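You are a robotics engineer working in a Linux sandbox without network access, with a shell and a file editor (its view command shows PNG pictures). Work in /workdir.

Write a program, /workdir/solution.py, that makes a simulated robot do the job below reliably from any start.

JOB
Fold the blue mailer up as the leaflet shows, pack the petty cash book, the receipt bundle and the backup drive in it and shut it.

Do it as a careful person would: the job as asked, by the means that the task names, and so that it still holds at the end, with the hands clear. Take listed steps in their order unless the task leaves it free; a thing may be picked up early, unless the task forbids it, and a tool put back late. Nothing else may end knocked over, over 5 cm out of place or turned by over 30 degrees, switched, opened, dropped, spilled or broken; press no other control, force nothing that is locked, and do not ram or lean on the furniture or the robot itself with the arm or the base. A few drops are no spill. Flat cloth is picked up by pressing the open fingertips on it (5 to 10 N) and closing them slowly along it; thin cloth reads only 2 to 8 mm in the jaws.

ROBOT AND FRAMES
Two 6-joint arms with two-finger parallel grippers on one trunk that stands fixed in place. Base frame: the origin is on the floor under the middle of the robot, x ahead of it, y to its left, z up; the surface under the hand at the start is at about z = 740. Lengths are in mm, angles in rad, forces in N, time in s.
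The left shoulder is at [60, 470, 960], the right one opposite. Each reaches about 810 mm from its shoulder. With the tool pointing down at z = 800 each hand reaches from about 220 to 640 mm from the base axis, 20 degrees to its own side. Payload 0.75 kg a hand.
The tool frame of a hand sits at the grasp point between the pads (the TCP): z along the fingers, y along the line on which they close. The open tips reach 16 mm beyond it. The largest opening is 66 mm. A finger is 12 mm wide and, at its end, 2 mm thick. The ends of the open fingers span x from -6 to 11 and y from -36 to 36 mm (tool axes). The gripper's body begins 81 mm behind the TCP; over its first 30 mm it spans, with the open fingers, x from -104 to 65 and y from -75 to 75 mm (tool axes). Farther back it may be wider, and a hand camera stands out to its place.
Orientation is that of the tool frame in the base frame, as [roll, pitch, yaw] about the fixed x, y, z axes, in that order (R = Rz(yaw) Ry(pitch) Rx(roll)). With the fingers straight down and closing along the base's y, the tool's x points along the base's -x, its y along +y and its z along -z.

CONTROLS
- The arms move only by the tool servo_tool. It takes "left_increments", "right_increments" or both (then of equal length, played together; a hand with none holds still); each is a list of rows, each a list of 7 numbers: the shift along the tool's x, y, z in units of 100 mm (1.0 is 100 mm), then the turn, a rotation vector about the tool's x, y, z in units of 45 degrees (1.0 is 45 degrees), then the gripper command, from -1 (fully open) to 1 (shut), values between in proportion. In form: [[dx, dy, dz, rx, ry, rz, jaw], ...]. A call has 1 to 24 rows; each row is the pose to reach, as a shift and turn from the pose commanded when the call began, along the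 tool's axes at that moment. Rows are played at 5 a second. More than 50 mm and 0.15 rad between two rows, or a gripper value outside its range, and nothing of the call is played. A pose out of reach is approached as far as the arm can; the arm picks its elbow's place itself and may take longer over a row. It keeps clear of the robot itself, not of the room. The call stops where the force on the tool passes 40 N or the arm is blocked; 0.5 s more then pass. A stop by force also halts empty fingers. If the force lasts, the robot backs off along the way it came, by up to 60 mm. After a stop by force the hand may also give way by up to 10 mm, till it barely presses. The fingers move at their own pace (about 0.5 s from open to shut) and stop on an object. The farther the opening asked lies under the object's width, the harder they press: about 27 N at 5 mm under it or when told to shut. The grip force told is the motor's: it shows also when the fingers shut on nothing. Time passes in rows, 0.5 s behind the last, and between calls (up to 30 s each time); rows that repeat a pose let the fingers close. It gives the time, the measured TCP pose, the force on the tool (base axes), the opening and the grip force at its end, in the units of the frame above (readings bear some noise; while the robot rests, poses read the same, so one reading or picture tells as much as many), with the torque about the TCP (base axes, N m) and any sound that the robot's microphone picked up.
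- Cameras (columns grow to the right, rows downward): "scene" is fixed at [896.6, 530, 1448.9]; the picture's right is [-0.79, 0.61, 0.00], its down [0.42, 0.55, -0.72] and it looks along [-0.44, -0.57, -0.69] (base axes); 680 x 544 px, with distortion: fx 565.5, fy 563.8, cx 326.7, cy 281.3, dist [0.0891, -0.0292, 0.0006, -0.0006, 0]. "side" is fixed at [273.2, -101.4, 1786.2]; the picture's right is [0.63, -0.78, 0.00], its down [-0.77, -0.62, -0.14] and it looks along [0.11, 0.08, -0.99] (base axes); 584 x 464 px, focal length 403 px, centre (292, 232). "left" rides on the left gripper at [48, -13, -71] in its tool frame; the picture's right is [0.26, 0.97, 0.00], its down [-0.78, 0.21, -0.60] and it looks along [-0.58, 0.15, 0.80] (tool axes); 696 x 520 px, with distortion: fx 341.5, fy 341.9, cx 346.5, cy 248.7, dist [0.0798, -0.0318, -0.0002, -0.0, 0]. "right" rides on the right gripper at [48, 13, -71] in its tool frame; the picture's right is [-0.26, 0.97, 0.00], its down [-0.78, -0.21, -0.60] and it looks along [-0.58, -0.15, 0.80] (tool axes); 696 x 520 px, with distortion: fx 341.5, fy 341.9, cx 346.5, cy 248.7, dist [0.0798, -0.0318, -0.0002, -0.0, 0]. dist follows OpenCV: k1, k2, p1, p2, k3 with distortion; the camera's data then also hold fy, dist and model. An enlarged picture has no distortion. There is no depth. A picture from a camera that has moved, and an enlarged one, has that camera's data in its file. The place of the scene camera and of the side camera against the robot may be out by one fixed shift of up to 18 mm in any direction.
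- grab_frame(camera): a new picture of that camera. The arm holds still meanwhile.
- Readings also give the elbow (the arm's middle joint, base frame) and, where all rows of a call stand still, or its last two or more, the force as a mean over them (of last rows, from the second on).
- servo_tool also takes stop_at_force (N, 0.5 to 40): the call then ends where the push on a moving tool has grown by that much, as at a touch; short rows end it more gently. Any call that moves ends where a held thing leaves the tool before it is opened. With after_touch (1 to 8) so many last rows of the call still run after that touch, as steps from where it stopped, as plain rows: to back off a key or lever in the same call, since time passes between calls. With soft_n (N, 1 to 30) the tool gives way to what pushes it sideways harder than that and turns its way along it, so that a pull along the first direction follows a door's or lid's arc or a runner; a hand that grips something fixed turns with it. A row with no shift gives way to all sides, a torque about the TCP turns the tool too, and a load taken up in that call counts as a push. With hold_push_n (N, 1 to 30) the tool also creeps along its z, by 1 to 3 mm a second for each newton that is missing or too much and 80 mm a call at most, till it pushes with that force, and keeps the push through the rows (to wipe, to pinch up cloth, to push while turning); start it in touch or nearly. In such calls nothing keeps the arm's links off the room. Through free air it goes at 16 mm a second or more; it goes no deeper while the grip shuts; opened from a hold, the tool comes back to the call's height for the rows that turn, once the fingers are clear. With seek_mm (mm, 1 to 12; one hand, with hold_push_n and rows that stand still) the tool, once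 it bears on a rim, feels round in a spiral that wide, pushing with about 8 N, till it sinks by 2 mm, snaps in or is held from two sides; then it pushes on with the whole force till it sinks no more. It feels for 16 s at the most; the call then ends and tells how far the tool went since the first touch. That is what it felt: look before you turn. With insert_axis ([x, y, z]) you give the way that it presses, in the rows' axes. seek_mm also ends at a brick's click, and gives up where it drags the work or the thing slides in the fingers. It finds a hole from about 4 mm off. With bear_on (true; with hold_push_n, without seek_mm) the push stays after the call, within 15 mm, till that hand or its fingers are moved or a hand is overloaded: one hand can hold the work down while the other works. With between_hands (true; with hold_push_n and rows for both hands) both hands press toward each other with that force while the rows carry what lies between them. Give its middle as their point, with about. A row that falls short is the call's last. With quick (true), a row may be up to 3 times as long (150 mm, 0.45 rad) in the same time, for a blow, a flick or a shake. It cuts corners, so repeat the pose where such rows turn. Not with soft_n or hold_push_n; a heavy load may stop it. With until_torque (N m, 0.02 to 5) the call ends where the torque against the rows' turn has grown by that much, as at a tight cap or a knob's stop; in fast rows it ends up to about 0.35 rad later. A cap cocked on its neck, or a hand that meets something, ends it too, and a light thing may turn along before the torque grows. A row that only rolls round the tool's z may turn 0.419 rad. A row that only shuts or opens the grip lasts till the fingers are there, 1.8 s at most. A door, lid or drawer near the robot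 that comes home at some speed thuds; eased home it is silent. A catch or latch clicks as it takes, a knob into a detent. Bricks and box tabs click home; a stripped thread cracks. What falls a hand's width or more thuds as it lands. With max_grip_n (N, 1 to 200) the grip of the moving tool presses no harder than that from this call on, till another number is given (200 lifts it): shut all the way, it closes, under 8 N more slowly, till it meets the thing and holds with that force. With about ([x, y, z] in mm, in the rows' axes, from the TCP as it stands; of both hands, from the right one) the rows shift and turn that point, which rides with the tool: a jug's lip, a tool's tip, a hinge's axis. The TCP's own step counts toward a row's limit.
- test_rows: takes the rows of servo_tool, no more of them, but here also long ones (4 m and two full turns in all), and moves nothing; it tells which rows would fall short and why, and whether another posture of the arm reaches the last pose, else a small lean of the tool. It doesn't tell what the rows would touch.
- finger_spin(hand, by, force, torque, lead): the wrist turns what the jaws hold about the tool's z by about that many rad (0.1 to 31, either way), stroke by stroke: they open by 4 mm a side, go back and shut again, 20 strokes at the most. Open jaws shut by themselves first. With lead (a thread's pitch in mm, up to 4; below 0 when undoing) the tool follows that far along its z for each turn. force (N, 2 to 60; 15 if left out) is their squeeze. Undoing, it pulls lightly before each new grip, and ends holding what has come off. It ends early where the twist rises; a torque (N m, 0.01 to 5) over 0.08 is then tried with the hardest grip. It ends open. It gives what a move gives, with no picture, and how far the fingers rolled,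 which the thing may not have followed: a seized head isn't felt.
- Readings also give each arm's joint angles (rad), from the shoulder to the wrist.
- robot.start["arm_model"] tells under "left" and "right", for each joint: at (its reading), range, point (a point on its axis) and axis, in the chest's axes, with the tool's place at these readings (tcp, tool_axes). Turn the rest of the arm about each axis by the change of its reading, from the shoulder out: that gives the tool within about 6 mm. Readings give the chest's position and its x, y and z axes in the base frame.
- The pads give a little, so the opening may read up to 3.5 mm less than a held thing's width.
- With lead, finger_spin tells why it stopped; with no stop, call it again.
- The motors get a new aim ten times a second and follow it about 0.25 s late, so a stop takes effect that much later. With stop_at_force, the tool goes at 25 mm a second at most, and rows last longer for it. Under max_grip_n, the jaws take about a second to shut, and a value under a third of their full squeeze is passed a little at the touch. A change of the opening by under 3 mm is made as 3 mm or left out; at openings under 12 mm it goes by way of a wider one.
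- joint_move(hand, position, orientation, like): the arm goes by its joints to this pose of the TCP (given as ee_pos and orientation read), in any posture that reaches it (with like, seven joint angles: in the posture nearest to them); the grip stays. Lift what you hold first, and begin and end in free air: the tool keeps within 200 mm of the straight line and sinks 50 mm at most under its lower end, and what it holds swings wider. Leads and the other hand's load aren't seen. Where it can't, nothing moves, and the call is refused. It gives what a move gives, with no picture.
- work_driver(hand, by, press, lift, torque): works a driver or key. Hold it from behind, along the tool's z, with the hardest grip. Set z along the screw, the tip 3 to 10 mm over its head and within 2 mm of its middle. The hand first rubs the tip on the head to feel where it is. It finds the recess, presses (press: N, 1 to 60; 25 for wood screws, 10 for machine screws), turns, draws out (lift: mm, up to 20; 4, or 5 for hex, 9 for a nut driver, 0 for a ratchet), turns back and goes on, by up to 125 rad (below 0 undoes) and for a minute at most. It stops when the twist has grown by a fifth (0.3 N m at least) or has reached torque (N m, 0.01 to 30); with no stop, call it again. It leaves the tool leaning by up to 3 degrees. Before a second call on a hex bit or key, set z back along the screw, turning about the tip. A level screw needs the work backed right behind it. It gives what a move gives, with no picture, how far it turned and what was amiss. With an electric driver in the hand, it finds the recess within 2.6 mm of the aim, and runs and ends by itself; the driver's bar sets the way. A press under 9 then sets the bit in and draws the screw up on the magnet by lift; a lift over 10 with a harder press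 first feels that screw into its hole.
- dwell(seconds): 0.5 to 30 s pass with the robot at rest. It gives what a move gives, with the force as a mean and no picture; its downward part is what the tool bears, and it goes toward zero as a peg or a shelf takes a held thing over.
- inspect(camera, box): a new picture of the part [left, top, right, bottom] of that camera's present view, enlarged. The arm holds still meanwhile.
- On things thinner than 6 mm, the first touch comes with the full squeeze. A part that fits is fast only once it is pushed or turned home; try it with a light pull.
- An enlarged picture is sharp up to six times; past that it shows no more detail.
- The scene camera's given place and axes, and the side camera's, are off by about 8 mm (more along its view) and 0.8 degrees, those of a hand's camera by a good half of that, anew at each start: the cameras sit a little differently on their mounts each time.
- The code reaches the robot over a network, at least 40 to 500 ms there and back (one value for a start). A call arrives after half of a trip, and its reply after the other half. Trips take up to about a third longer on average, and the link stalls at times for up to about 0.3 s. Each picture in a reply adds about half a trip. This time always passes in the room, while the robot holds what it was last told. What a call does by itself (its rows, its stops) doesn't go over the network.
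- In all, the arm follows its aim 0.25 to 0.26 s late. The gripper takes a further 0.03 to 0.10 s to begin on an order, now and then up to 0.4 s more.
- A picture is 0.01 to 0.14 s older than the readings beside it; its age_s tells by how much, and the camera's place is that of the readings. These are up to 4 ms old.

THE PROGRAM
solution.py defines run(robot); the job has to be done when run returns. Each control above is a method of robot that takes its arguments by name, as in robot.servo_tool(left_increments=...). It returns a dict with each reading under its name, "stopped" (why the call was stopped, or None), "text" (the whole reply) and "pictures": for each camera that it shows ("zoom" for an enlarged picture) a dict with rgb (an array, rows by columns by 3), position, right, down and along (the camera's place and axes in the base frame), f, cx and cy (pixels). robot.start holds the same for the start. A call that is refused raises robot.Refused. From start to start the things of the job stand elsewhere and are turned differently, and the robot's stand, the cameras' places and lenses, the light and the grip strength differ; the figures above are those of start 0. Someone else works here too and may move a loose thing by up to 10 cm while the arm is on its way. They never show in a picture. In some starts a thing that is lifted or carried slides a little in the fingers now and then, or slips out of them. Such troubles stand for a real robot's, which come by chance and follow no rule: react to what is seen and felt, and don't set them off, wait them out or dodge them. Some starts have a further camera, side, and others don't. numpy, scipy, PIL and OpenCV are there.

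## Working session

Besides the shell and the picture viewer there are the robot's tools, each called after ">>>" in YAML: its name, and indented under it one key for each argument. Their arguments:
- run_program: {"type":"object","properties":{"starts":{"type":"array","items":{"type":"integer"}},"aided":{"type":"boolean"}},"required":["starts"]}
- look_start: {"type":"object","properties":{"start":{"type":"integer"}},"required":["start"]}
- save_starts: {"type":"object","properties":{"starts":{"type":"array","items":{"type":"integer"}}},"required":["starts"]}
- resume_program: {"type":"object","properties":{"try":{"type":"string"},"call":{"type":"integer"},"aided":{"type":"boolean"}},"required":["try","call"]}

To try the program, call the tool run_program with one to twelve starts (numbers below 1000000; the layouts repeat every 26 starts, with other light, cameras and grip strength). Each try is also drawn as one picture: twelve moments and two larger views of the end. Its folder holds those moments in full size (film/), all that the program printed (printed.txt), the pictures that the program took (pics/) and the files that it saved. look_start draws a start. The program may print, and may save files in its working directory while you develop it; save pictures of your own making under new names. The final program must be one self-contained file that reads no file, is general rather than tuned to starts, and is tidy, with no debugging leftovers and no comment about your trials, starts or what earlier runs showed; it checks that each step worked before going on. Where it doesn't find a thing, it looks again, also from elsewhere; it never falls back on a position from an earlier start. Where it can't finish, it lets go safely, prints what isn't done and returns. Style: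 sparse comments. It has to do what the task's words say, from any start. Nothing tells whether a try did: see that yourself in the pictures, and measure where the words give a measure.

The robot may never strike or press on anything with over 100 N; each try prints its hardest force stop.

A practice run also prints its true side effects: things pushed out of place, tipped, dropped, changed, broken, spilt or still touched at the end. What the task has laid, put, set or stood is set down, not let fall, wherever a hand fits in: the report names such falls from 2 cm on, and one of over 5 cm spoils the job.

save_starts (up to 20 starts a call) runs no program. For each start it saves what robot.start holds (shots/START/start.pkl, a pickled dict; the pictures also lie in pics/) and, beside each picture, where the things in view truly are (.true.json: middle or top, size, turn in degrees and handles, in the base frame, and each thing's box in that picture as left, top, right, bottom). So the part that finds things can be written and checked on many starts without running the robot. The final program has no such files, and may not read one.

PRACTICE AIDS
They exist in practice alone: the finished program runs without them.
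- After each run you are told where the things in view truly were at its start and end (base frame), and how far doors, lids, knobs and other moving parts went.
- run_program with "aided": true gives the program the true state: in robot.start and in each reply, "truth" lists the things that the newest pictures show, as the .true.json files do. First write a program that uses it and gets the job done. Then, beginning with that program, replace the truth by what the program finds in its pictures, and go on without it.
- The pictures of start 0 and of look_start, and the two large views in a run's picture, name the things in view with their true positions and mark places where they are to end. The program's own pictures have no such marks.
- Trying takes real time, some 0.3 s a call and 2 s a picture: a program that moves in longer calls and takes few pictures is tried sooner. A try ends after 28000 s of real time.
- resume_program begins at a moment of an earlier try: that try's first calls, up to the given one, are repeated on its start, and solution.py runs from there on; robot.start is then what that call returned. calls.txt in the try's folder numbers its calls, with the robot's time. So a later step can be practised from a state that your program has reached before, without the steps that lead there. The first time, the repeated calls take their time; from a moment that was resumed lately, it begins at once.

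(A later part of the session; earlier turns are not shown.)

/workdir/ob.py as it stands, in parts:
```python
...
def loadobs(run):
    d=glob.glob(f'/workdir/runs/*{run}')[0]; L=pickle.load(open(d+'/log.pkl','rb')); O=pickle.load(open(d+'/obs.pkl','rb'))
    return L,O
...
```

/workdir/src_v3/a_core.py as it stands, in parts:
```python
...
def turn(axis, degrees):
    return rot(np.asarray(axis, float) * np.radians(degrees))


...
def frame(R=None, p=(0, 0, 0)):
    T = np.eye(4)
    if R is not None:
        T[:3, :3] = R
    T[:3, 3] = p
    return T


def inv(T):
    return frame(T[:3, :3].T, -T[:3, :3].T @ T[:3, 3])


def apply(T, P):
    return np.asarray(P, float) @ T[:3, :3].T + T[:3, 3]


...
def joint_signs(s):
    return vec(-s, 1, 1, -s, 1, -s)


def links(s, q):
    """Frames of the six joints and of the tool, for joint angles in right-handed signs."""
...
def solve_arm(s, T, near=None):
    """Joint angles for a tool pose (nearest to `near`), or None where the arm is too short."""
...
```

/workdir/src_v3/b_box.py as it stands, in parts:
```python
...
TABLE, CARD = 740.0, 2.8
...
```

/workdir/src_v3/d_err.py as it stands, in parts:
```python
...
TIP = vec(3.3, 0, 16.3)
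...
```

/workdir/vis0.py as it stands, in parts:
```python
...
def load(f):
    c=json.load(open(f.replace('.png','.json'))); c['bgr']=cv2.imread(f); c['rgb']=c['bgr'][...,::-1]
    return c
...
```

```bash
cd /workdir; cat ob.py | head -30; cat > hw1.py <<'E'
from cl import *
from ob import loadobs
import sys,glob,pickle
for run in sys.argv[1:]:
    try: L,O=loadobs(run)
    except Exception as e: print(run,e); continue
    try: n8=pickle.load(open(f'runs/{run}/ck_8.pkl','rb'))[0]
    except Exception: continue
    o=[o for o in O if o['calls'][0]>n8][0]
    G=frame(turn(Z,o['found'][0][2]),(*o['found'][0][:2],TABLE)); Gb=frame(turn(Z,o['believed'][0][2]),(*o['believed'][0][:2],TABLE))
    def tip(r):
        q=np.delete(r['right_joint angles'],2)*joint_signs(-1)
        T=frame(Rotation.from_euler('xyz',r['right_orientation']).as_matrix(),r['right_ee_pos']); q=solve_arm(-1,T,q)
        return apply(links(-1,q+np.radians(o['error']['right'][:6]))[-1],TIP)
    c=o['calls'][0]
    s=' '.join(f"{apply(inv(Gb),tip(L[n][2]))[1:].round(1)}F{np.round(L[n][2]['right_force'][1:]).astype(int)}" for n in (c-4,c-2,c-1))
    later=[p for p in O if p['calls'][0]>c and p['kind']=='note']
    s2=' '.join(f"{p['tag'][:6]}{apply(inv(frame(turn(Z,p['place'][2]+p['gauge'][2]),(*(p['place'][:2]+p['gauge'][:2]),TABLE))),tip(L[p['calls'][0]-1][2]))[1:].round(0)}" for p in later[1:5])
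    print(run,s,'dplace',(o['found'][0]-o['believed'][0]).round(1),'|',s2)
E
python3 hw1.py $(cd runs; ls -d 064_* 054_*)
```

```text
from dev import *
def loadobs(run):
    d=glob.glob(f'/workdir/runs/*{run}')[0]; L=pickle.load(open(d+'/log.pkl','rb')); O=pickle.load(open(d+'/obs.pkl','rb'))
    return L,O
def pics(L,o):
    out=[]
    for l in L[o['calls'][0]:o['calls'][1]]:
        for c,p in l[3].items(): out.append((l[1]['camera'],{**p,'rgb':cv2.imdecode(p['rgb'],1)},l[2]))
    return out
if __name__=='__main__':
    L,O=loadobs(sys.argv[1])
    if len(sys.argv)==2:
        print(' | '.join(f"{i} {o['tag'].strip()}" for i,o in enumerate(O))); sys.exit()
    cams=sys.argv[3].split(',') if len(sys.argv)>3 else ['scene','side','left','right']; rows=[]; w=int(sys.argv[4]) if len(sys.argv)>4 else 480
    for i in sys.argv[2].split(','):
        o=O[int(i)]; r=[]
        for c,p,_ in pics(L,o):
            if c in cams:
                im=cv2.resize(p['rgb'][...,::-1],(w,w*3//4),interpolation=cv2.INTER_AREA); cv2.putText(im,f"{i} {o['tag'].strip()} {c}",(4,16),0,0.5,(0,255,255),1); r.append(im)
        while len(r)<len(cams): r.append(np.zeros_like(r[0]))
        rows.append(np.hstack(r[-len(cams):]))
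    cv2.imwrite('tmp/ob.png',np.vstack(rows))
054_start19 [-106.4   88.5]F[ 2 -4] [-106.    78.5]F[-2  5] [-106.    77.9]F[-1 15] dplace [-0.7 -0.3  0.1] | tuck h[-107.   78.] tuck o[-107.   78.] tuck i[-107.   78.] down[-107.   78.]
054_start40 [-105.8   90.6]F[-1  2] [-105.4   77.7]F[-1  4] [-106.1   75. ]F[ 0 11] dplace [-0.5 -0.4  0.1] | tuck h[-107.   75.] tuck o[-107.   75.] tuck i[-107.   75.] down[-107.   75.]
054_start44 [-107.3   89.2]F[-1 -3] [-106.6   77.2]F[-2  3] [-106.9   75.2]F[-2 13] dplace [ 0.1 -0.7  0.1] | tuck h[-107.   75.] tuck o[-107.   75.] tuck i[-107.   75.] down[-107.   75.]
054_start45 [-105.4   87.3]F[0 2] [-103.8   77.9]F[-2  5] [-103.7   77.4]F[-2 14] dplace [-0.6 -0.8  0. ] | tuck h[-103.   77.] tuck o[-103.   77.] tuck i[-103.   77.] down[-103.   77.]
054_start55 [-105.7   88.4]F[1 2] [-106.7   75.8]F[-2  4] [-107.    75.1]F[ 0 10] dplace [-1.4 -1.   0. ] | tuck h[-107.   75.] tuck o[-108.   75.] tuck i[-108.   75.] down[-112.   65.]
054_start56 [-106.1   88.9]F[ 3 -5] [-104.5   80.1]F[-1  7] [-104.4   79.8]F[ 0 15] dplace [-0.2 -0.9  0.1] | tuck h[-104.   80.] tuck o[-105.   80.] tuck i[-105.   80.] down[-105.   80.]
054_start63 [-104.7   90.4]F[ 3 -4] [-105.8   76.4]F[-3  4] [-106.1   75.6]F[-1 12] dplace [-0.5 -0.5 -0. ] | tuck h[-106.   76.] tuck o[-106.   76.] tuck i[-107.   76.] down[-107.   76.]
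054_start64 [-106.5   89.8]F[ 2 -4] [-106.1   77.4]F[-2  6] [-106.1   76.8]F[-1 15] dplace [-0.6 -1.3 -0. ] | tuck h[-106.   77.] tuck o[-107.   77.] tuck i[-107.   77.] down[-106.   77.]
054_start65 [-105.8   89.4]F[0 1] [-104.9   77.5]F[-2  5] [-104.8   76.9]F[-2 12] dplace [-0.9 -0.5  0. ] | tuck h[-108.   76.] tuck o[-107.   75.] tuck i[-108.   76.] down[-108.   76.]
054_start67 [-105.8   89.2]F[-1 -4] [-105.8   76.3]F[-4  3] [-106.    75.4]F[-2 14] dplace [-1.2 -0.5  0. ] | tuck h[-106.   75.] tuck o[-107.   75.] tuck i[-107.   75.] down[-107.   75.]
054_start78 [-106.1   89.5]F[ 2 -5] [-107.2   78.1]F[-3  6] [-107.1   77.7]F[-2 16] dplace [ 0.6 -1.4  0.1] | tuck h[-107.   78.] tuck o[-106.   78.] tuck i[-106.   78.] down[-106.   78.]
064_start45 [-106.5   87.6]F[-3  3] [-104.9   78.2]F[-2  5] [-104.9   77.7]F[-2 15] dplace [-0.4 -0.2 -0. ] | tuck h[-105.   78.] tuck o[-106.   77.] tuck i[-106.   77.] down[-106.   78.]
064_start56 [-107.8   88.9]F[ 2 -4] [-104.7   80.4]F[-3  6] [-104.5   79.8]F[ 0 16] dplace [-0.1 -1.1  0.2] | tuck h[-104.   80.] tuck o[-104.   80.] tuck i[-104.   80.] down[-104.   80.]
064_start66 [-105.2   89.7]F[ 0 -5] [-106.    78.3]F[-3  4] [-106.6   75.3]F[-2 10] dplace [-0.3 -1.  -0. ] | tuck h[-107.   75.] tuck o[-107.   75.] tuck i[-107.   75.] down[-107.   75.]
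064_start70 [-105.9   89.6]F[ 0 -4] [-106.7   76.5]F[-1  4] [-106.9   76. ]F[-1 15] dplace [ 0.9 -0.7  0.2] | tuck h[-107.   76.] tuck o[-107.   76.] tuck i[-107.   76.] down[-107.   76.]
064_start71 [-106.5   89.2]F[1 3] [-106.4   77.9]F[-2  6] [-107.1   76.2]F[-1 13] dplace [-0.4 -0.8 -0. ] | tuck h[-108.   76.] tuck o[-108.   76.] tuck i[-108.   76.] down[-108.   76.]
064_start80 [-106.6   89.6]F[ 3 -4] [-107.7   77. ]F[-2  4] [-108.    76.3]F[-2 13] dplace [-0.5 -1.   0.3] | tuck h[-114.   64.] tuck o[-116.   61.] tuck i[-116.   61.] down[-115.   60.]
064_start81 [-106.8   88.1]F[1 2] [-106.5   75.7]F[-2  3] [-109.7   67.1]F[-1  2] dplace [-1.  0.  0.] | tuck h[-113.   61.] tuck o[-115.   59.] tuck i[-115.   59.] down[-114.   59.]
064_start82 [-105.4   89.1]F[ 2 -4] [-103.5   80.1]F[-3  6] [-101.4   79.4]F[ 2 14] dplace [ 0.6 -1.2  0.1] | tuck h[-101.   79.] tuck o[-99.  78.] tuck i[-98.  78.] troubl[-93.  78.]
064_start86 [-105.7   88.6]F[ 0 -4] [-105.    77.1]F[-2  4] [-106.1   75.1]F[-2 13] dplace [ 1.  -2.5  0. ] | tuck h[-107.   75.] tuck o[-107.   75.] tuck i[-107.   75.] down[-107.   75.]
064_start89 [-105.7   88.6]F[ 3 -4] [-105.9   76.5]F[-1  4] [-106.4   75.2]F[-1 12] dplace [-1.1 -0.1 -0. ] | tuck h[-107.   75.] tuck o[-106.   75.] tuck i[-106.   75.] down[-106.   75.]
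064_start91 [-105.5   89.3]F[ 3 -4] [-105.3   77.3]F[-3  6] [-106.    75.7]F[ 0 15] dplace [-0.1 -0.1  0.3] | tuck h[-108.   76.] tuck o[-108.   76.] tuck i[-107.   76.] down[-107.   76.]
```

```bash
cd /workdir; for r in runs/064_* runs/054_*; do echo $r; grep -E "pinched \[|rocked|  pressed \[" $r/trace.txt | grep -v "wings pinched" | cut -c1-230; done | head -150
```

```text
runs/064_start45
757   pinched [403 1 0.8] topR=70 innerR=110 |r p[ -23 -106   13] m[-1 -1 -2] F[ 5  6 -3] w9 #52
762   rocked [403 0 0.6] topR=80 innerR=101 |r p[ -24 -108   12] m[-2  0 -1] F[-2 -4 10] w10 ~heard: click, click #53
793   pressed [403 0 0.6] topR=85 innerR=94 |r p[  -8 -101   70] m[-3  2 -3] F[10 14 17] w0 #55
977   pinched [399 -4 0.2] topL=72 innerL=108 |l p[-23 105  14] m[-1  0 -1] F[ 3 -6 -1] w8 #70
982   rocked [398 -3 0.8] topL=80 innerL=100 |l p[-24 107  13] m[-2  0  0] F[-6  6 12] w11 ~heard: click, click #71
1012   pressed [398 -3 0.8] topL=90 innerL=90 |l p[ -7 102  70] m[-2 -1 -3] F[ 10 -14  18] w0 #73
1340   pressed [399 3 -0.9]  |l p[-65   6  70] m[2 1 0] F[ 3 -2 14] w66 #104
runs/064_start56
816   pinched [412 8 -1.0] topR=69 innerR=111 |r p[ -21 -107   11] m[ 1 -2 -4] F[ 6  9 -4] w8 #51
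822   rocked [410 6 -2.0] outerR=90 topR=79 innerR=101 |r p[ -25 -109   10] m[-3 -2 -3] F[-5 -5 10] w10 #52
828   rocked [410 6 -2.0] topR=83 innerR=98 |r p[ -25 -112   10] m[-3 -2 -3] F[-5 -4 11] w16 ~heard: click, click #53
861   pressed [410 6 -1.8] topR=91 innerR=89 |r p[  -5 -102   68] m[ 0  1 -5] F[10 13 18] w0 #55
1071   pinched [408 4 -2.0] topL=68 innerL=112 |l p[-21 105  13] m[ 1  0 -2] F[  8 -10  -4] w8 #70
1077   rocked [406 5 -1.1] topL=80 innerL=101 |l p[-25 107  13] m[-3  0  0] F[-7  7  8] w10 ~heard: click, click #71
1110   pressed [406 5 -1.1] topL=90 innerL=90 |l p[ -5 103  72] m[ 0  0 -1] F[ 7 -6 18] w0 #73
1452   pressed [404 8 -2.3]  |l p[-68   5  68] m[-1  0 -1] F[ 2 -3 13] w66 #100
runs/064_start66
941   pinched [398 7 -0.5] topR=58 innerR=121 |r p[ -24 -103   11] m[-2  2 -4] F[ 9 12 -2] w8 #54
948   rocked [397 4 -0.8] topR=63 innerR=116 |r p[ -27 -107   10] m[-5  0 -3] F[-6 -6  6] w10 #55
954   rocked [397 4 -0.8] topR=76 innerR=104 |r p[ -27 -109   10] m[-5  1 -3] F[-6 -4 11] w15 #56
992   pressed [397 4 -0.5] topR=87 innerR=93 |r p[  -8 -101   72] m[-3  3 -1] F[ 6  9 23] w0 ~heard: click, click #58
1218   pinched [395 -1 -0.3] topL=68 innerL=112 |l p[-22 106  13] m[ 0  1 -2] F[ 4 -8  0] w8 #73
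1225   rocked [394 1 0.2] topL=80 innerL=100 |l p[-25 108  12] m[-3  1 -1] F[-4  8 10] w10 ~heard: click, click #74
1260   pressed [394 1 0.2] topL=91 innerL=90 |l p[ -8 102  69] m[-3 -1 -4] F[ 10 -15  18] w0 #76
1587   pressed [388 5 -1.8] lid=91 tuck=89 |l p[-67   7  69] m[-1  2 -1] F[ 4 -4 16] w65 #99
runs/064_start68
779   pinched [396 10 1.3] topR=69 innerR=111 |r p[ -24 -105   12] m[-2  0 -3] F[ 7 10 -2] w8 #51
784   rocked [395 9 1.0] topR=79 innerR=101 |r p[ -25 -106   11] m[-3  1 -2] F[-6 -5  9] w10 #52
789   rocked [395 9 1.0]  |r p[ -25 -109   10] m[-3  1 -3] F[-1  2 10] w14 ~heard: click, click #53
818   pressed [395 9 1.0] topR=95 innerR=86 |r p[  -8 -103   73] m[-3  0  0] F[ 2  2 25] w0 #55
1014   pinched [393 6 1.3] innerL=120 |l p[-24 105  11] m[-2  0 -4] F[  7 -10  -2] w8 #70
1019   rocked [392 8 1.7] topL=62 |l p[-27 108  11] m[-5  0 -2] F[-6  7  8] w10 #71
1024   rocked [392 8 1.7] innerL=116 |l p[-26 110  10] m[-4  1 -3] F[-6  3 10] w15 #72
1065   pinched [391 8 1.9] topL=59 innerL=120 |l p[-24 105  10] m[-2  0 -5] F[  7 -12  -2] w8 #76
1070   rocked [389 11 2.1] topL=62 innerL=118 |l p[-27 109   9] m[-5  1 -3] F[-4  7  8] w10 #77
1074   rocked [389 11 2.1] topL=71 innerL=109 |l p[-27 111   9] m[-5  2 -4] F[-6  5 12] w16 #78
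1103   pressed [389 10 2.1]  |l p[ -9 101  72] m[-4 -2 -1] F[  7 -10  21] w0 #80
1143   pinched [389 10 2.3] topL=60 innerL=119 |l p[-24 104  11] m[-2 -1 -4] F[  7 -10  -2] w8 #83
1148   rocked [387 12 2.9] topL=64 innerL=116 |l p[-27 107  11] m[-5  0 -2] F[-5  5  8] w10 #84
1153   rocked [388 12 2.9]  |l p[-27 110  10] m[-5  0 -2] F[-5  3 12] w15 #85
1195   pinched [388 10 2.9] topL=61 innerL=119 |l p[-23 105  11] m[-1  0 -4] F[  6 -11  -5] w8 #89
1200   rocked [386 13 3.8] topL=64 innerL=116 |l p[-27 108  11] m[-5  0 -2] F[-3  3  9] w10 #90
1205   rocked [386 13 3.8]  |l p[-27 110  10] m[-5  0 -3] F[-4  2 12] w15 #91
runs/064_start70
779   pinched [406 -1 3.8] topR=68 innerR=112 |r p[ -22 -105   13] m[ 0  0 -2] F[ 7  8 -3] w8 #51
784   rocked [404 -2 3.0] topR=78 innerR=102 |r p[ -25 -107   12] m[-3  0 -1] F[-5 -4 10] w9 #52
789   rocked [404 -2 3.0] topR=82 innerR=99 |r p[ -26 -109   11] m[-4  0 -2] F[-5 -2 11] w15 ~heard: click, click #53
819   pressed [404 -2 3.0] topR=86 innerR=93 |r p[  -6 -103   74] m[-1  0  1] F[ 6  5 17] w0 #55
1001   pinched [403 -3 3.2] topL=70 innerL=110 |l p[-22 104  13] m[ 0 -1 -2] F[  6 -10  -3] w9 #70
1007   rocked [401 -1 3.7] topL=80 innerL=100 |l p[-26 107  12] m[-4 -1 -1] F[-7  8 11] w10 ~heard: click, click #71
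1036   pressed [401 -1 3.7] topL=92 innerL=88 |l p[ -5 101  72] m[ 0 -2 -1] F[ 10 -10  19] w0 #73
1312   pressed [399 2 3.4]  |l p[-66   5  69] m[ 1  0 -1] F[ 2 -3 16] w65 #96
runs/064_start71
762   pinched [408 4 1.0] topR=69 innerR=111 |r p[ -22 -105   14] m[ 0  0 -1] F[ 8 10 -3] w8 #51
767   rocked [406 3 0.4] topR=79 innerR=101 |r p[ -25 -106   12] m[-3  1  0] F[-3 -3  9] w10 #52
772   rocked [406 3 0.4] topR=82 innerR=99 |r p[ -25 -109   12] m[-3  1 -1] F[-4 -2 13] w15 ~heard: click, click #53
803   pressed [406 3 0.3] topR=91 innerR=88 |r p[  -7 -102   72] m[-2  1 -1] F[ 7  5 18] w0 #55
995   pinched [405 -4 1.0] topL=71 innerL=109 |l p[-21 104  14] m[ 1 -1 -1] F[  7 -10   0] w8 #70
1000   rocked [403 -3 1.9] topL=80 innerL=100 |l p[-24 106  13] m[-2 -1  0] F[-4  5  9] w10 ~heard: click, click #71
1031   pressed [403 -3 1.9] topL=94 innerL=86 |l p[ -7 102  70] m[-2 -1 -3] F[ 11 -14  20] w0 #73
1162   pressed [393 7 4.5]  |l p[ -9 102  70] m[-3 -1 -3] F[  7 -10  21] w0 #77
1429   pressed [394 12 4.1]  |l p[-65   6  70] m[2 1 1] F[ 3 -4 15] w65 #100
runs/064_start80
654   pinched [404 -0 -0.4] topR=67 innerR=113 |r p[ -22 -106   12] m[ 0 -1 -3] F[6 8 0] w8 #51
658   rocked [402 -2 -1.1] topR=78 innerR=102 |r p[ -24 -108   12] m[-2 -1 -1] F[-3 -4  9] w10 #52
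661   rocked [402 -2 -1.1] topR=83 innerR=97 |r p[ -25 -110   11] m[-3 -1 -2] F[-6 -5 12] w14 ~heard: click, click #53
686   pressed [402 -2 -1.1] topR=89 innerR=91 |r p[  -6 -104   72] m[-1 -1 -1] F[10  9 18] w0 #55
844   pinched [400 -6 -0.4] topL=68 innerL=112 |l p[-22 105  13] m[ 0  0 -2] F[  8 -11  -5] w8 #70
848   rocked [398 -5 0.0] topL=79 innerL=102 |l p[-24 107  13] m[-2  0  0] F[-5  4 10] w10 #71
851   rocked [398 -5 0.2] topL=83 innerL=97 |l p[-24 109  12] m[-2  0 -1] F[-3  1 11] w15 ~heard: click, click #72
876   pressed [398 -5 0.2] topL=92 innerL=88 |l p[ -6 102  70] m[-1 -1 -3] F[ 10 -12  19] w0 #74
1100   pressed [425 1 0.3] front=91 tuck=30 |l p[-63   6  77] m[3 1 7] F[ 4 -5 22] w66 #97
1146   pressed [425 1 -0.0] tuck=34 |l p[-64   6  77] m[3 1 7] F[ 0  1 22] w66 #103
1192   pressed [426 1 -0.2]  |l p[-66   6  71] m[0 1 1] F[ 5 -6 22] w66 #109
runs/064_start81
869   pinched [401 6 -2.7] topR=70 innerR=111 |r p[ -24 -104   13] m[-2  1 -2] F[ 7 11 -2] w8 #65
873   rocked [399 4 -3.1] earBR=90 topR=80 innerR=100 |r p[ -26 -106   12] m[-4  1 -1] F[-7 -5 11] w10 ~heard: click, click #66
902   pressed [399 5 -3.1] topR=95 innerR=85 |r p[  -6 -101   73] m[-1  2  0] F[ 6 10 23] w0 #68
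1061   pinched [399 5 -3.4] topL=68 innerL=112 |l p[-22 106  12] m[ 0  1 -3] F[ 6 -7  0] w8 #83
1065   rocked [398 6 -2.9] topL=79 innerL=101 |l p[-24 108  12] m[-2  1 -1] F[-6  6 11] w10 #84
1068   rocked [398 6 -2.9] topL=82 innerL=99 |l p[-24 110  12] m[-2  1 -1] F[-2  0 14] w15 ~heard: click, click #85
1096   pressed [398 6 -2.9] topL=89 innerL=91 |l p[ -7 102  70] m[-2 -1 -3] F[ 8 -9 17] w0 #87
1333   pressed [432 9 -3.4] tuck=30 |l p[-63   5  76] m[3 0 6] F[ 4 -3 21] w65 #110
1384   pressed [461 8 -5.1] tuck=27 |l p[-64   5  76] m[3 0 6] F[ 4 -5 24] w66 #116
1433   pressed [490 4 -6.9] tuck=25 |l p[-64   6  76] m[3 0 6] F[ 0  1 26] w65 #122
1483   pressed [504 4 -13.0] tuck=28 |l p[-65   5  76] m[2 0 6] F[ 3 -2 25] w66 #128
runs/064_start82
740   pinched [415 -2 -0.8] topR=70 innerR=110 |r p[ -22 -106   13] m[ 0 -1 -2] F[5 6 0] w8 #56
744   rocked [414 -3 -1.3] topR=80 innerR=100 |r p[ -24 -108   12] m[-2 -1 -1] F[-5 -7  9] w10 ~heard: click, click #57
771   pressed [414 -3 -1.4] topR=91 innerR=90 |r p[  -7 -102   70] m[-2  1 -3] F[10 12 17] w0 #59
909   pinched [412 -5 -1.6] topL=70 innerL=110 |l p[-23 104  13] m[-1 -1 -2] F[  7 -10   0] w8 #71
912   rocked [410 -3 -1.0] topL=80 innerL=100 |l p[-26 106  12] m[-4 -1 -1] F[-6  5 11] w10 ~heard: click, click #72
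940   pressed [410 -3 -1.0] topL=89 innerL=90 |l p[ -6 102  74] m[-1 -1  1] F[ 10 -10  21] w0 #74
runs/064_start86
694   pinched [401 7 1.0] topR=69 innerR=111 |r p[ -23 -105   12] m[-1  0 -3] F[5 8 0] w8 #52
699   rocked [399 6 0.4] topR=80 innerR=101 |r p[ -26 -107   12] m[-4  0 -1] F[-5 -4 10] w10 ~heard: click, click #53
725   pressed [399 6 0.3] topR=92 innerR=88 |r p[  -6 -102   71] m[-1  1 -2] F[ 8  9 20] w0 #55
872   pinched [399 2 0.3] topL=71 innerL=109 |l p[-23 104  13] m[-1 -1 -2] F[  6 -10  -1] w9 #67
876   rocked [397 3 0.8] topL=80 innerL=100 |l p[-24 105  13] m[-2 -2  0] F[-3  0  8] w10 ~heard: click, click #68
902   pressed [397 3 0.8] topL=85 innerL=94 |l p[ -7 103  70] m[-2  0 -3] F[ 10 -11  18] w0 #70
1018   pressed [388 15 3.0] topL=90 innerL=91 |l p[ -7 103  70] m[-2  0 -3] F[ 11 -11  17] w0 #74
1245   pressed [383 16 3.4]  |l p[-65   6  70] m[1 1 0] F[ 2 -2 14] w66 #97
runs/064_start89
716   pinched [403 0 1.0] topR=68 innerR=112 |r p[ -23 -104   12] m[-1  1 -3] F[ 8 11 -4] w8 #51
720   rocked [401 -1 0.2] topR=80 innerR=100 |r p[ -26 -107   11] m[-4  1 -2] F[-7 -6  8] w10 ~heard: click, click #52
750   pressed [402 -1 0.3] topR=89 innerR=91 |r p[  -7 -102   74] m[-2  1  1] F[ 9 10 21] w0 #54
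901   pinched [401 -3 0.3] topL=68 innerL=112 |l p[-22 105  11] m[ 0  0 -4] F[ 7 -9  0] w8 #66
906   rocked [399 -2 1.1] earBL=90 topL=80 innerL=101 |l p[-26 107  10] m[-4  0 -3] F[-7  7  9] w10 ~heard: click, click #67
936   pressed [399 -2 1.0] topL=95 innerL=85 |l p[ -6 102  74] m[-1 -1  1] F[ 8 -8 21] w0 #69
1179   pressed [401 -2 -0.9]  |l p[-65   6  69] m[ 1  1 -1] F[ 2 -1 14] w66 #92
runs/064_start91
847   pinched [404 -2 0.7] topR=69 innerR=111 |r p[ -22 -105   13] m[ 0  0 -2] F[ 6  9 -1] w8 #61
852   rocked [402 -4 -0.1] topR=80 innerR=101 |r p[ -25 -107   12] m[-3  0 -1] F[-4 -5  9] w10 #62
856   rocked [402 -4 -0.1]  |r p[ -25 -109   12] m[-3  0 -1] F[-4  0 12] w14 ~heard: click, click #63
884   pressed [402 -4 0.0] topR=95 innerR=86 |r p[  -6 -103   73] m[-1  0  0] F[ 8 10 24] w0 #65
1052   pinched [401 -3 0.8] topL=71 innerL=109 |l p[-21 105  14] m[ 1  0 -1] F[  6 -10   0] w8 #80
1056   rocked [399 -3 1.1] earBL=90 topL=80 innerL=100 |l p[-24 106  13] m[-2 -1  0] F[-5  5  9] w10 ~heard: click, click #81
1084   pressed [399 -3 1.1] topL=90 innerL=89 |l p[ -6 102  73] m[-1 -1  0] F[ 7 -9 17] w0 #83
1328   pressed [391 -2 -0.2]  |l p[-66   6  70] m[1 1 0] F[ 2  0 16] w66 #106
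runs/054_start19
728   pinched [406 3 2.0] topR=69 innerR=111 |r p[ -23 -105   13] m[-1  0 -2] F[ 6  8 -5] w8 #50
732   rocked [404 1 1.4] topR=80 innerR=100 |r p[ -25 -108   12] m[-3 -1  0] F[-6 -6 11] w10 ~heard: click, click #51
763   pressed [404 1 1.4] topR=88 innerR=92 |r p[  -7 -103   73] m[-2  0  0] F[ 7 10 17] w0 #53
929   pinched [404 0 1.7] topL=68 innerL=112 |l p[-22 104  13] m[ 0 -1 -2] F[  8 -10  -5] w8 #67
934   rocked [401 2 2.3] topL=80 innerL=100 |l p[-26 107  13] m[-4  0  0] F[-4  4 10] w10 ~heard: click, click #68
962   pressed [401 2 2.3] topL=87 innerL=93 |l p[ -7 102  71] m[-2 -1 -2] F[ 9 -9 18] w0 #70
1205   pressed [401 2 2.8]  |l p[-62   6  70] m[5 1 0] F[ 4 -4 19] w66 #93
runs/054_start40
710   pinched [403 0 -1.6] topR=67 innerR=113 |r p[ -23 -102   13] m[-1  3 -2] F[ 8 12 -7] w8 #55
714   rocked [400 -3 -2.1] topR=78 innerR=102 |r p[ -25 -106   12] m[-3  1 -1] F[-6 -6 11] w10 #56
717   rocked [400 -3 -2.1] topR=82 innerR=99 |r p[ -26 -108   11] m[-4  1 -2] F[-4 -3 13] w14 ~heard: click, click #57
744   pressed [401 -3 -1.9] topR=94 innerR=86 |r p[  -6 -102   72] m[-1  1 -1] F[ 9 10 21] w0 #59
891   pinched [401 -3 -1.6] topL=70 innerL=110 |l p[-20 105  13] m[ 2  0 -2] F[ 8 -9 -3] w8 #73
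895   rocked [399 -2 -0.6] topL=80 innerL=100 |l p[-24 107  12] m[-2 -1  0] F[-4  6  9] w10 ~heard: click, click #74
920   pressed [399 -2 -0.6] topL=90 innerL=90 |l p[ -8 102  69] m[-3 -1 -4] F[ 12 -14  18] w0 #76
1131   pressed [392 -3 -1.9]  |l p[-66   5  70] m[0 0 0] F[ 3 -3 14] w66 #99
runs/054_start44
688   pinched [403 4 2.7] topR=68 innerR=112 |r p[ -21 -104   13] m[ 1  1 -2] F[ 7 11 -4] w8 #50
692   rocked [401 2 1.9] topR=78 innerR=102 |r p[ -25 -107   12] m[-3  1 -1] F[-4 -3 11] w9 #51
696   rocked [401 2 1.9] topR=82 innerR=98 |r p[ -25 -109   11] m[-3  1 -1] F[-6 -3 12] w14 ~heard: click, click #52
727   pressed [401 2 2.0] topR=94 innerR=86 |r p[  -5 -102   71] m[ 0  1 -2] F[ 9 10 20] w0 #54
887   pinched [403 3 2.5] topL=68 innerL=112 |l p[-23 103  12] m[-1 -2 -3] F[  7 -11  -8] w8 #68
891   rocked [400 6 3.3] topL=78 innerL=102 |l p[-26 106  12] m[-4 -1 -1] F[-5  4  7] w10 #69
895   rocked [400 6 3.3] topL=82 innerL=98 |l p[-26 109  11] m[-4 -1 -2] F[-3  1 11] w15 ~heard: click, click #70
924   pressed [401 5 3.1] topL=95 innerL=86 |l p[ -7 102  72] m[-2 -1 -1] F[  8 -10  22] w0 #72
1163   pressed [396 2 4.8]  |l p[-64   6  69] m[ 2  1 -1] F[ 4 -5 18] w66 #95
runs/054_start45
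734   pinched [401 1 1.7] topR=69 innerR=111 |r p[ -22 -105   14] m[ 0  0 -1] F[ 6  6 -5] w9 #50
739   rocked [400 0 1.0] topR=80 innerR=100 |r p[ -24 -107   13] m[-2  1  0] F[-5 -4 11] w10 ~heard: click, click #51
```

```bash
cd /workdir; grep -n -A48 "== 4 rolling" runs/064_start68/trace.txt | cut -c1-200; sed -n 583,594p runs/064_start68/calls.txt | cut -c1-120; cat c9.py; cat tmp/tk5.txt
```

```text
89:== 4 rolling the left side in
90-> rolling a side wall in 0
91-854 obs [395 10 1.1]  #57
92-> raising an outer wall 78
93-> lifting a side flap 2
94-874   squeezed [395 9 1.0]  |l p[-12 227   4] m[0 3 1] F[ 0  3 19] w48 #58
95-882   pried [395 8 0.8]  |l p[-12 196  61] m[0 0 1] F[ 1  0 -2] w0 #59
96-894 obs [395 8 0.8]  #60 e.lid-3
97-> lifting a side flap 3.5
98-915   squeezed [395 8 0.7]  |l p[ -9 231   4] m[3 6 0] F[ 4  9 15] w40 #61
99-924   pried [394 7 0.8] topL=8 innerL=68 |l p[-12 196  66] m[0 0 5] F[-3  5  6] w27 #62
100-936 obs [394 7 0.9]  #63 e.lid-3
101-MARK priedL call 528
102-951   caught [394 7 0.8] topL=3 innerL=39 |l p[-23 211  30] m[-1  0 -1] F[-5  3  4] w2 #64
103-962   outer held [393 7 1.2] outerL=78 innerL=26 |l p[-25 115 111] m[-3  2 -3] F[-3  6 -1] w2 |r p[-13 -54   3] m[-3 -3  2] F[ 2 -1 22] w0 #65
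104-972 obs [393 7 1.1] innerL=31 #66 e.lid-3
105-MARK raisedL call 550
106-993   stood up [393 7 1.3] earBL=89 outerL=85 |l p[-21 124  75] m[1 1 0] F[-4  5  5] w18 #67
107-1003   top held [393 7 1.3] outerL=88 topL=61 innerL=95 |l p[-22 108  41] m[ 0 -4  3] F[-2  2  4] w37 #68
108-1009   roll [393 7 1.3] topL=57 innerL=103 |l p[-24  99  10] m[-2 -3  2] F[ 1 -2  3] w44 #69
109-1014   pinched [393 6 1.3] innerL=120 |l p[-24 105  11] m[-2  0 -4] F[  7 -10  -2] w8 #70
110-1019   rocked [392 8 1.7] topL=62 |l p[-27 108  11] m[-5  0 -2] F[-6  7  8] w10 #71
111-1024   rocked [392 8 1.7] innerL=116 |l p[-26 110  10] m[-4  1 -3] F[-6  3 10] w15 #72
112-1034 obs [392 8 1.6] earBL=87 #73 e.earFL+8 e.lid-3
113-1034 obs [392 8 1.6]  #74 e.earFL+9 e.lid-3
114-> rolling a side wall in 1
115-MARK raisedL call 590
116-1060   roll [392 8 1.6] earBL=90 topL=52 innerL=107 |l p[-23 100   9] m[-1 -2  1] F[ 0 -2  3] w46 #75
117-1065   pinched [391 8 1.9] topL=59 innerL=120 |l p[-24 105  10] m[-2  0 -5] F[  7 -12  -2] w8 #76
118-1070   rocked [389 11 2.1] topL=62 innerL=118 |l p[-27 109   9] m[-5  1 -3] F[-4  7  8] w10 #77
119-1074   rocked [389 11 2.1] topL=71 innerL=109 |l p[-27 111   9] m[-5  2 -4] F[-6  5 12] w16 #78
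120-1085 obs [389 10 2.0]  #79 e.earFL+6 e.lid-3
121-1103   pressed [389 10 2.1]  |l p[ -9 101  72] m[-4 -2 -1] F[  7 -10  21] w0 #80
122-1113 obs [389 11 2.0] earBL=87 #81 e.earFL+12 e.lid-3 VISERR 
123-> rolling a side wall in 2
124-MARK raisedL call 634
125-1139   roll [389 11 2.1] earBL=90 topL=56 innerL=104 |l p[-24  99  10] m[-2 -3  2] F[ 1 -2  4] w43 #82
126-1143   pinched [389 10 2.3] topL=60 innerL=119 |l p[-24 104  11] m[-2 -1 -4] F[  7 -10  -2] w8 #83
127-1148   rocked [387 12 2.9] topL=64 innerL=116 |l p[-27 107  11] m[-5  0 -2] F[-5  5  8] w10 #84
128-1153   rocked [388 12 2.9]  |l p[-27 110  10] m[-5  0 -2] F[-5  3 12] w15 #85
129-1164 obs [388 12 2.7] earBL=87 #86
130-1164 obs [388 12 2.7]  #87
131-> rolling a side wall in 3
132-MARK raisedL call 666
133-1191   roll [388 12 2.7] earBL=90 topL=56 innerL=105 |l p[-24 102   9] m[-2 -1  1] F[ 1 -3  3] w44 #88
134-1195   pinched [388 10 2.9] topL=61 innerL=119 |l p[-23 105  11] m[-1  0 -4] F[  6 -11  -5] w8 #89
135-1200   rocked [386 13 3.8] topL=64 innerL=116 |l p[-27 108  11] m[-5  0 -2] F[-3  3  9] w10 #90
136-1205   rocked [386 13 3.8]  |l p[-27 110  10] m[-5  0 -3] F[-4  2 12] w15 #91
137-1215 obs [386 12 3.4] earBL=87 #92
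583 1030.0 s servo_tool
584 1034.2 s servo_tool
585 1034.5 s inspect
586 1035.0 s grab_frame
587 1035.4 s grab_frame
588 1044.1 s inspect
589 1044.6 s grab_frame
590 1045.0 s grab_frame
591 1049.1 s servo_tool
592 1051.1 s servo_tool
593 1056.7 s servo_tool
594 1058.3 s servo_tool
from cl import *
j=J(); A={**dict.fromkeys(CREASES,0.),**dict.fromkeys(['front','back','earFL','earBL','earFR','earBR','outerR','topR','innerR','outerL'],90.),'topL':40,'innerL':72}
for place in ((405,0,0),(387,12,3.5),(420,-10,-4),(390,15,5)):
    j.place=vec(*place); print(place)
    for v,z,tilt,gap in ((138,78,55,58),(112,86,48,58),(87,88,42,56),(112,90,56,56),(90,80,56,44),(90,72,58,42),(88,66,58,42),(90,72,65,42)):
        (T,_),=j.jaws(1,(v,z,tilt,gap)); q=solve_arm(1,T)
        print('  ',v,z,tilt,gap,np.degrees(q).round(),fmt(clear(j,1,T,gap,A,8,('topL','innerL','outerL'))))
```

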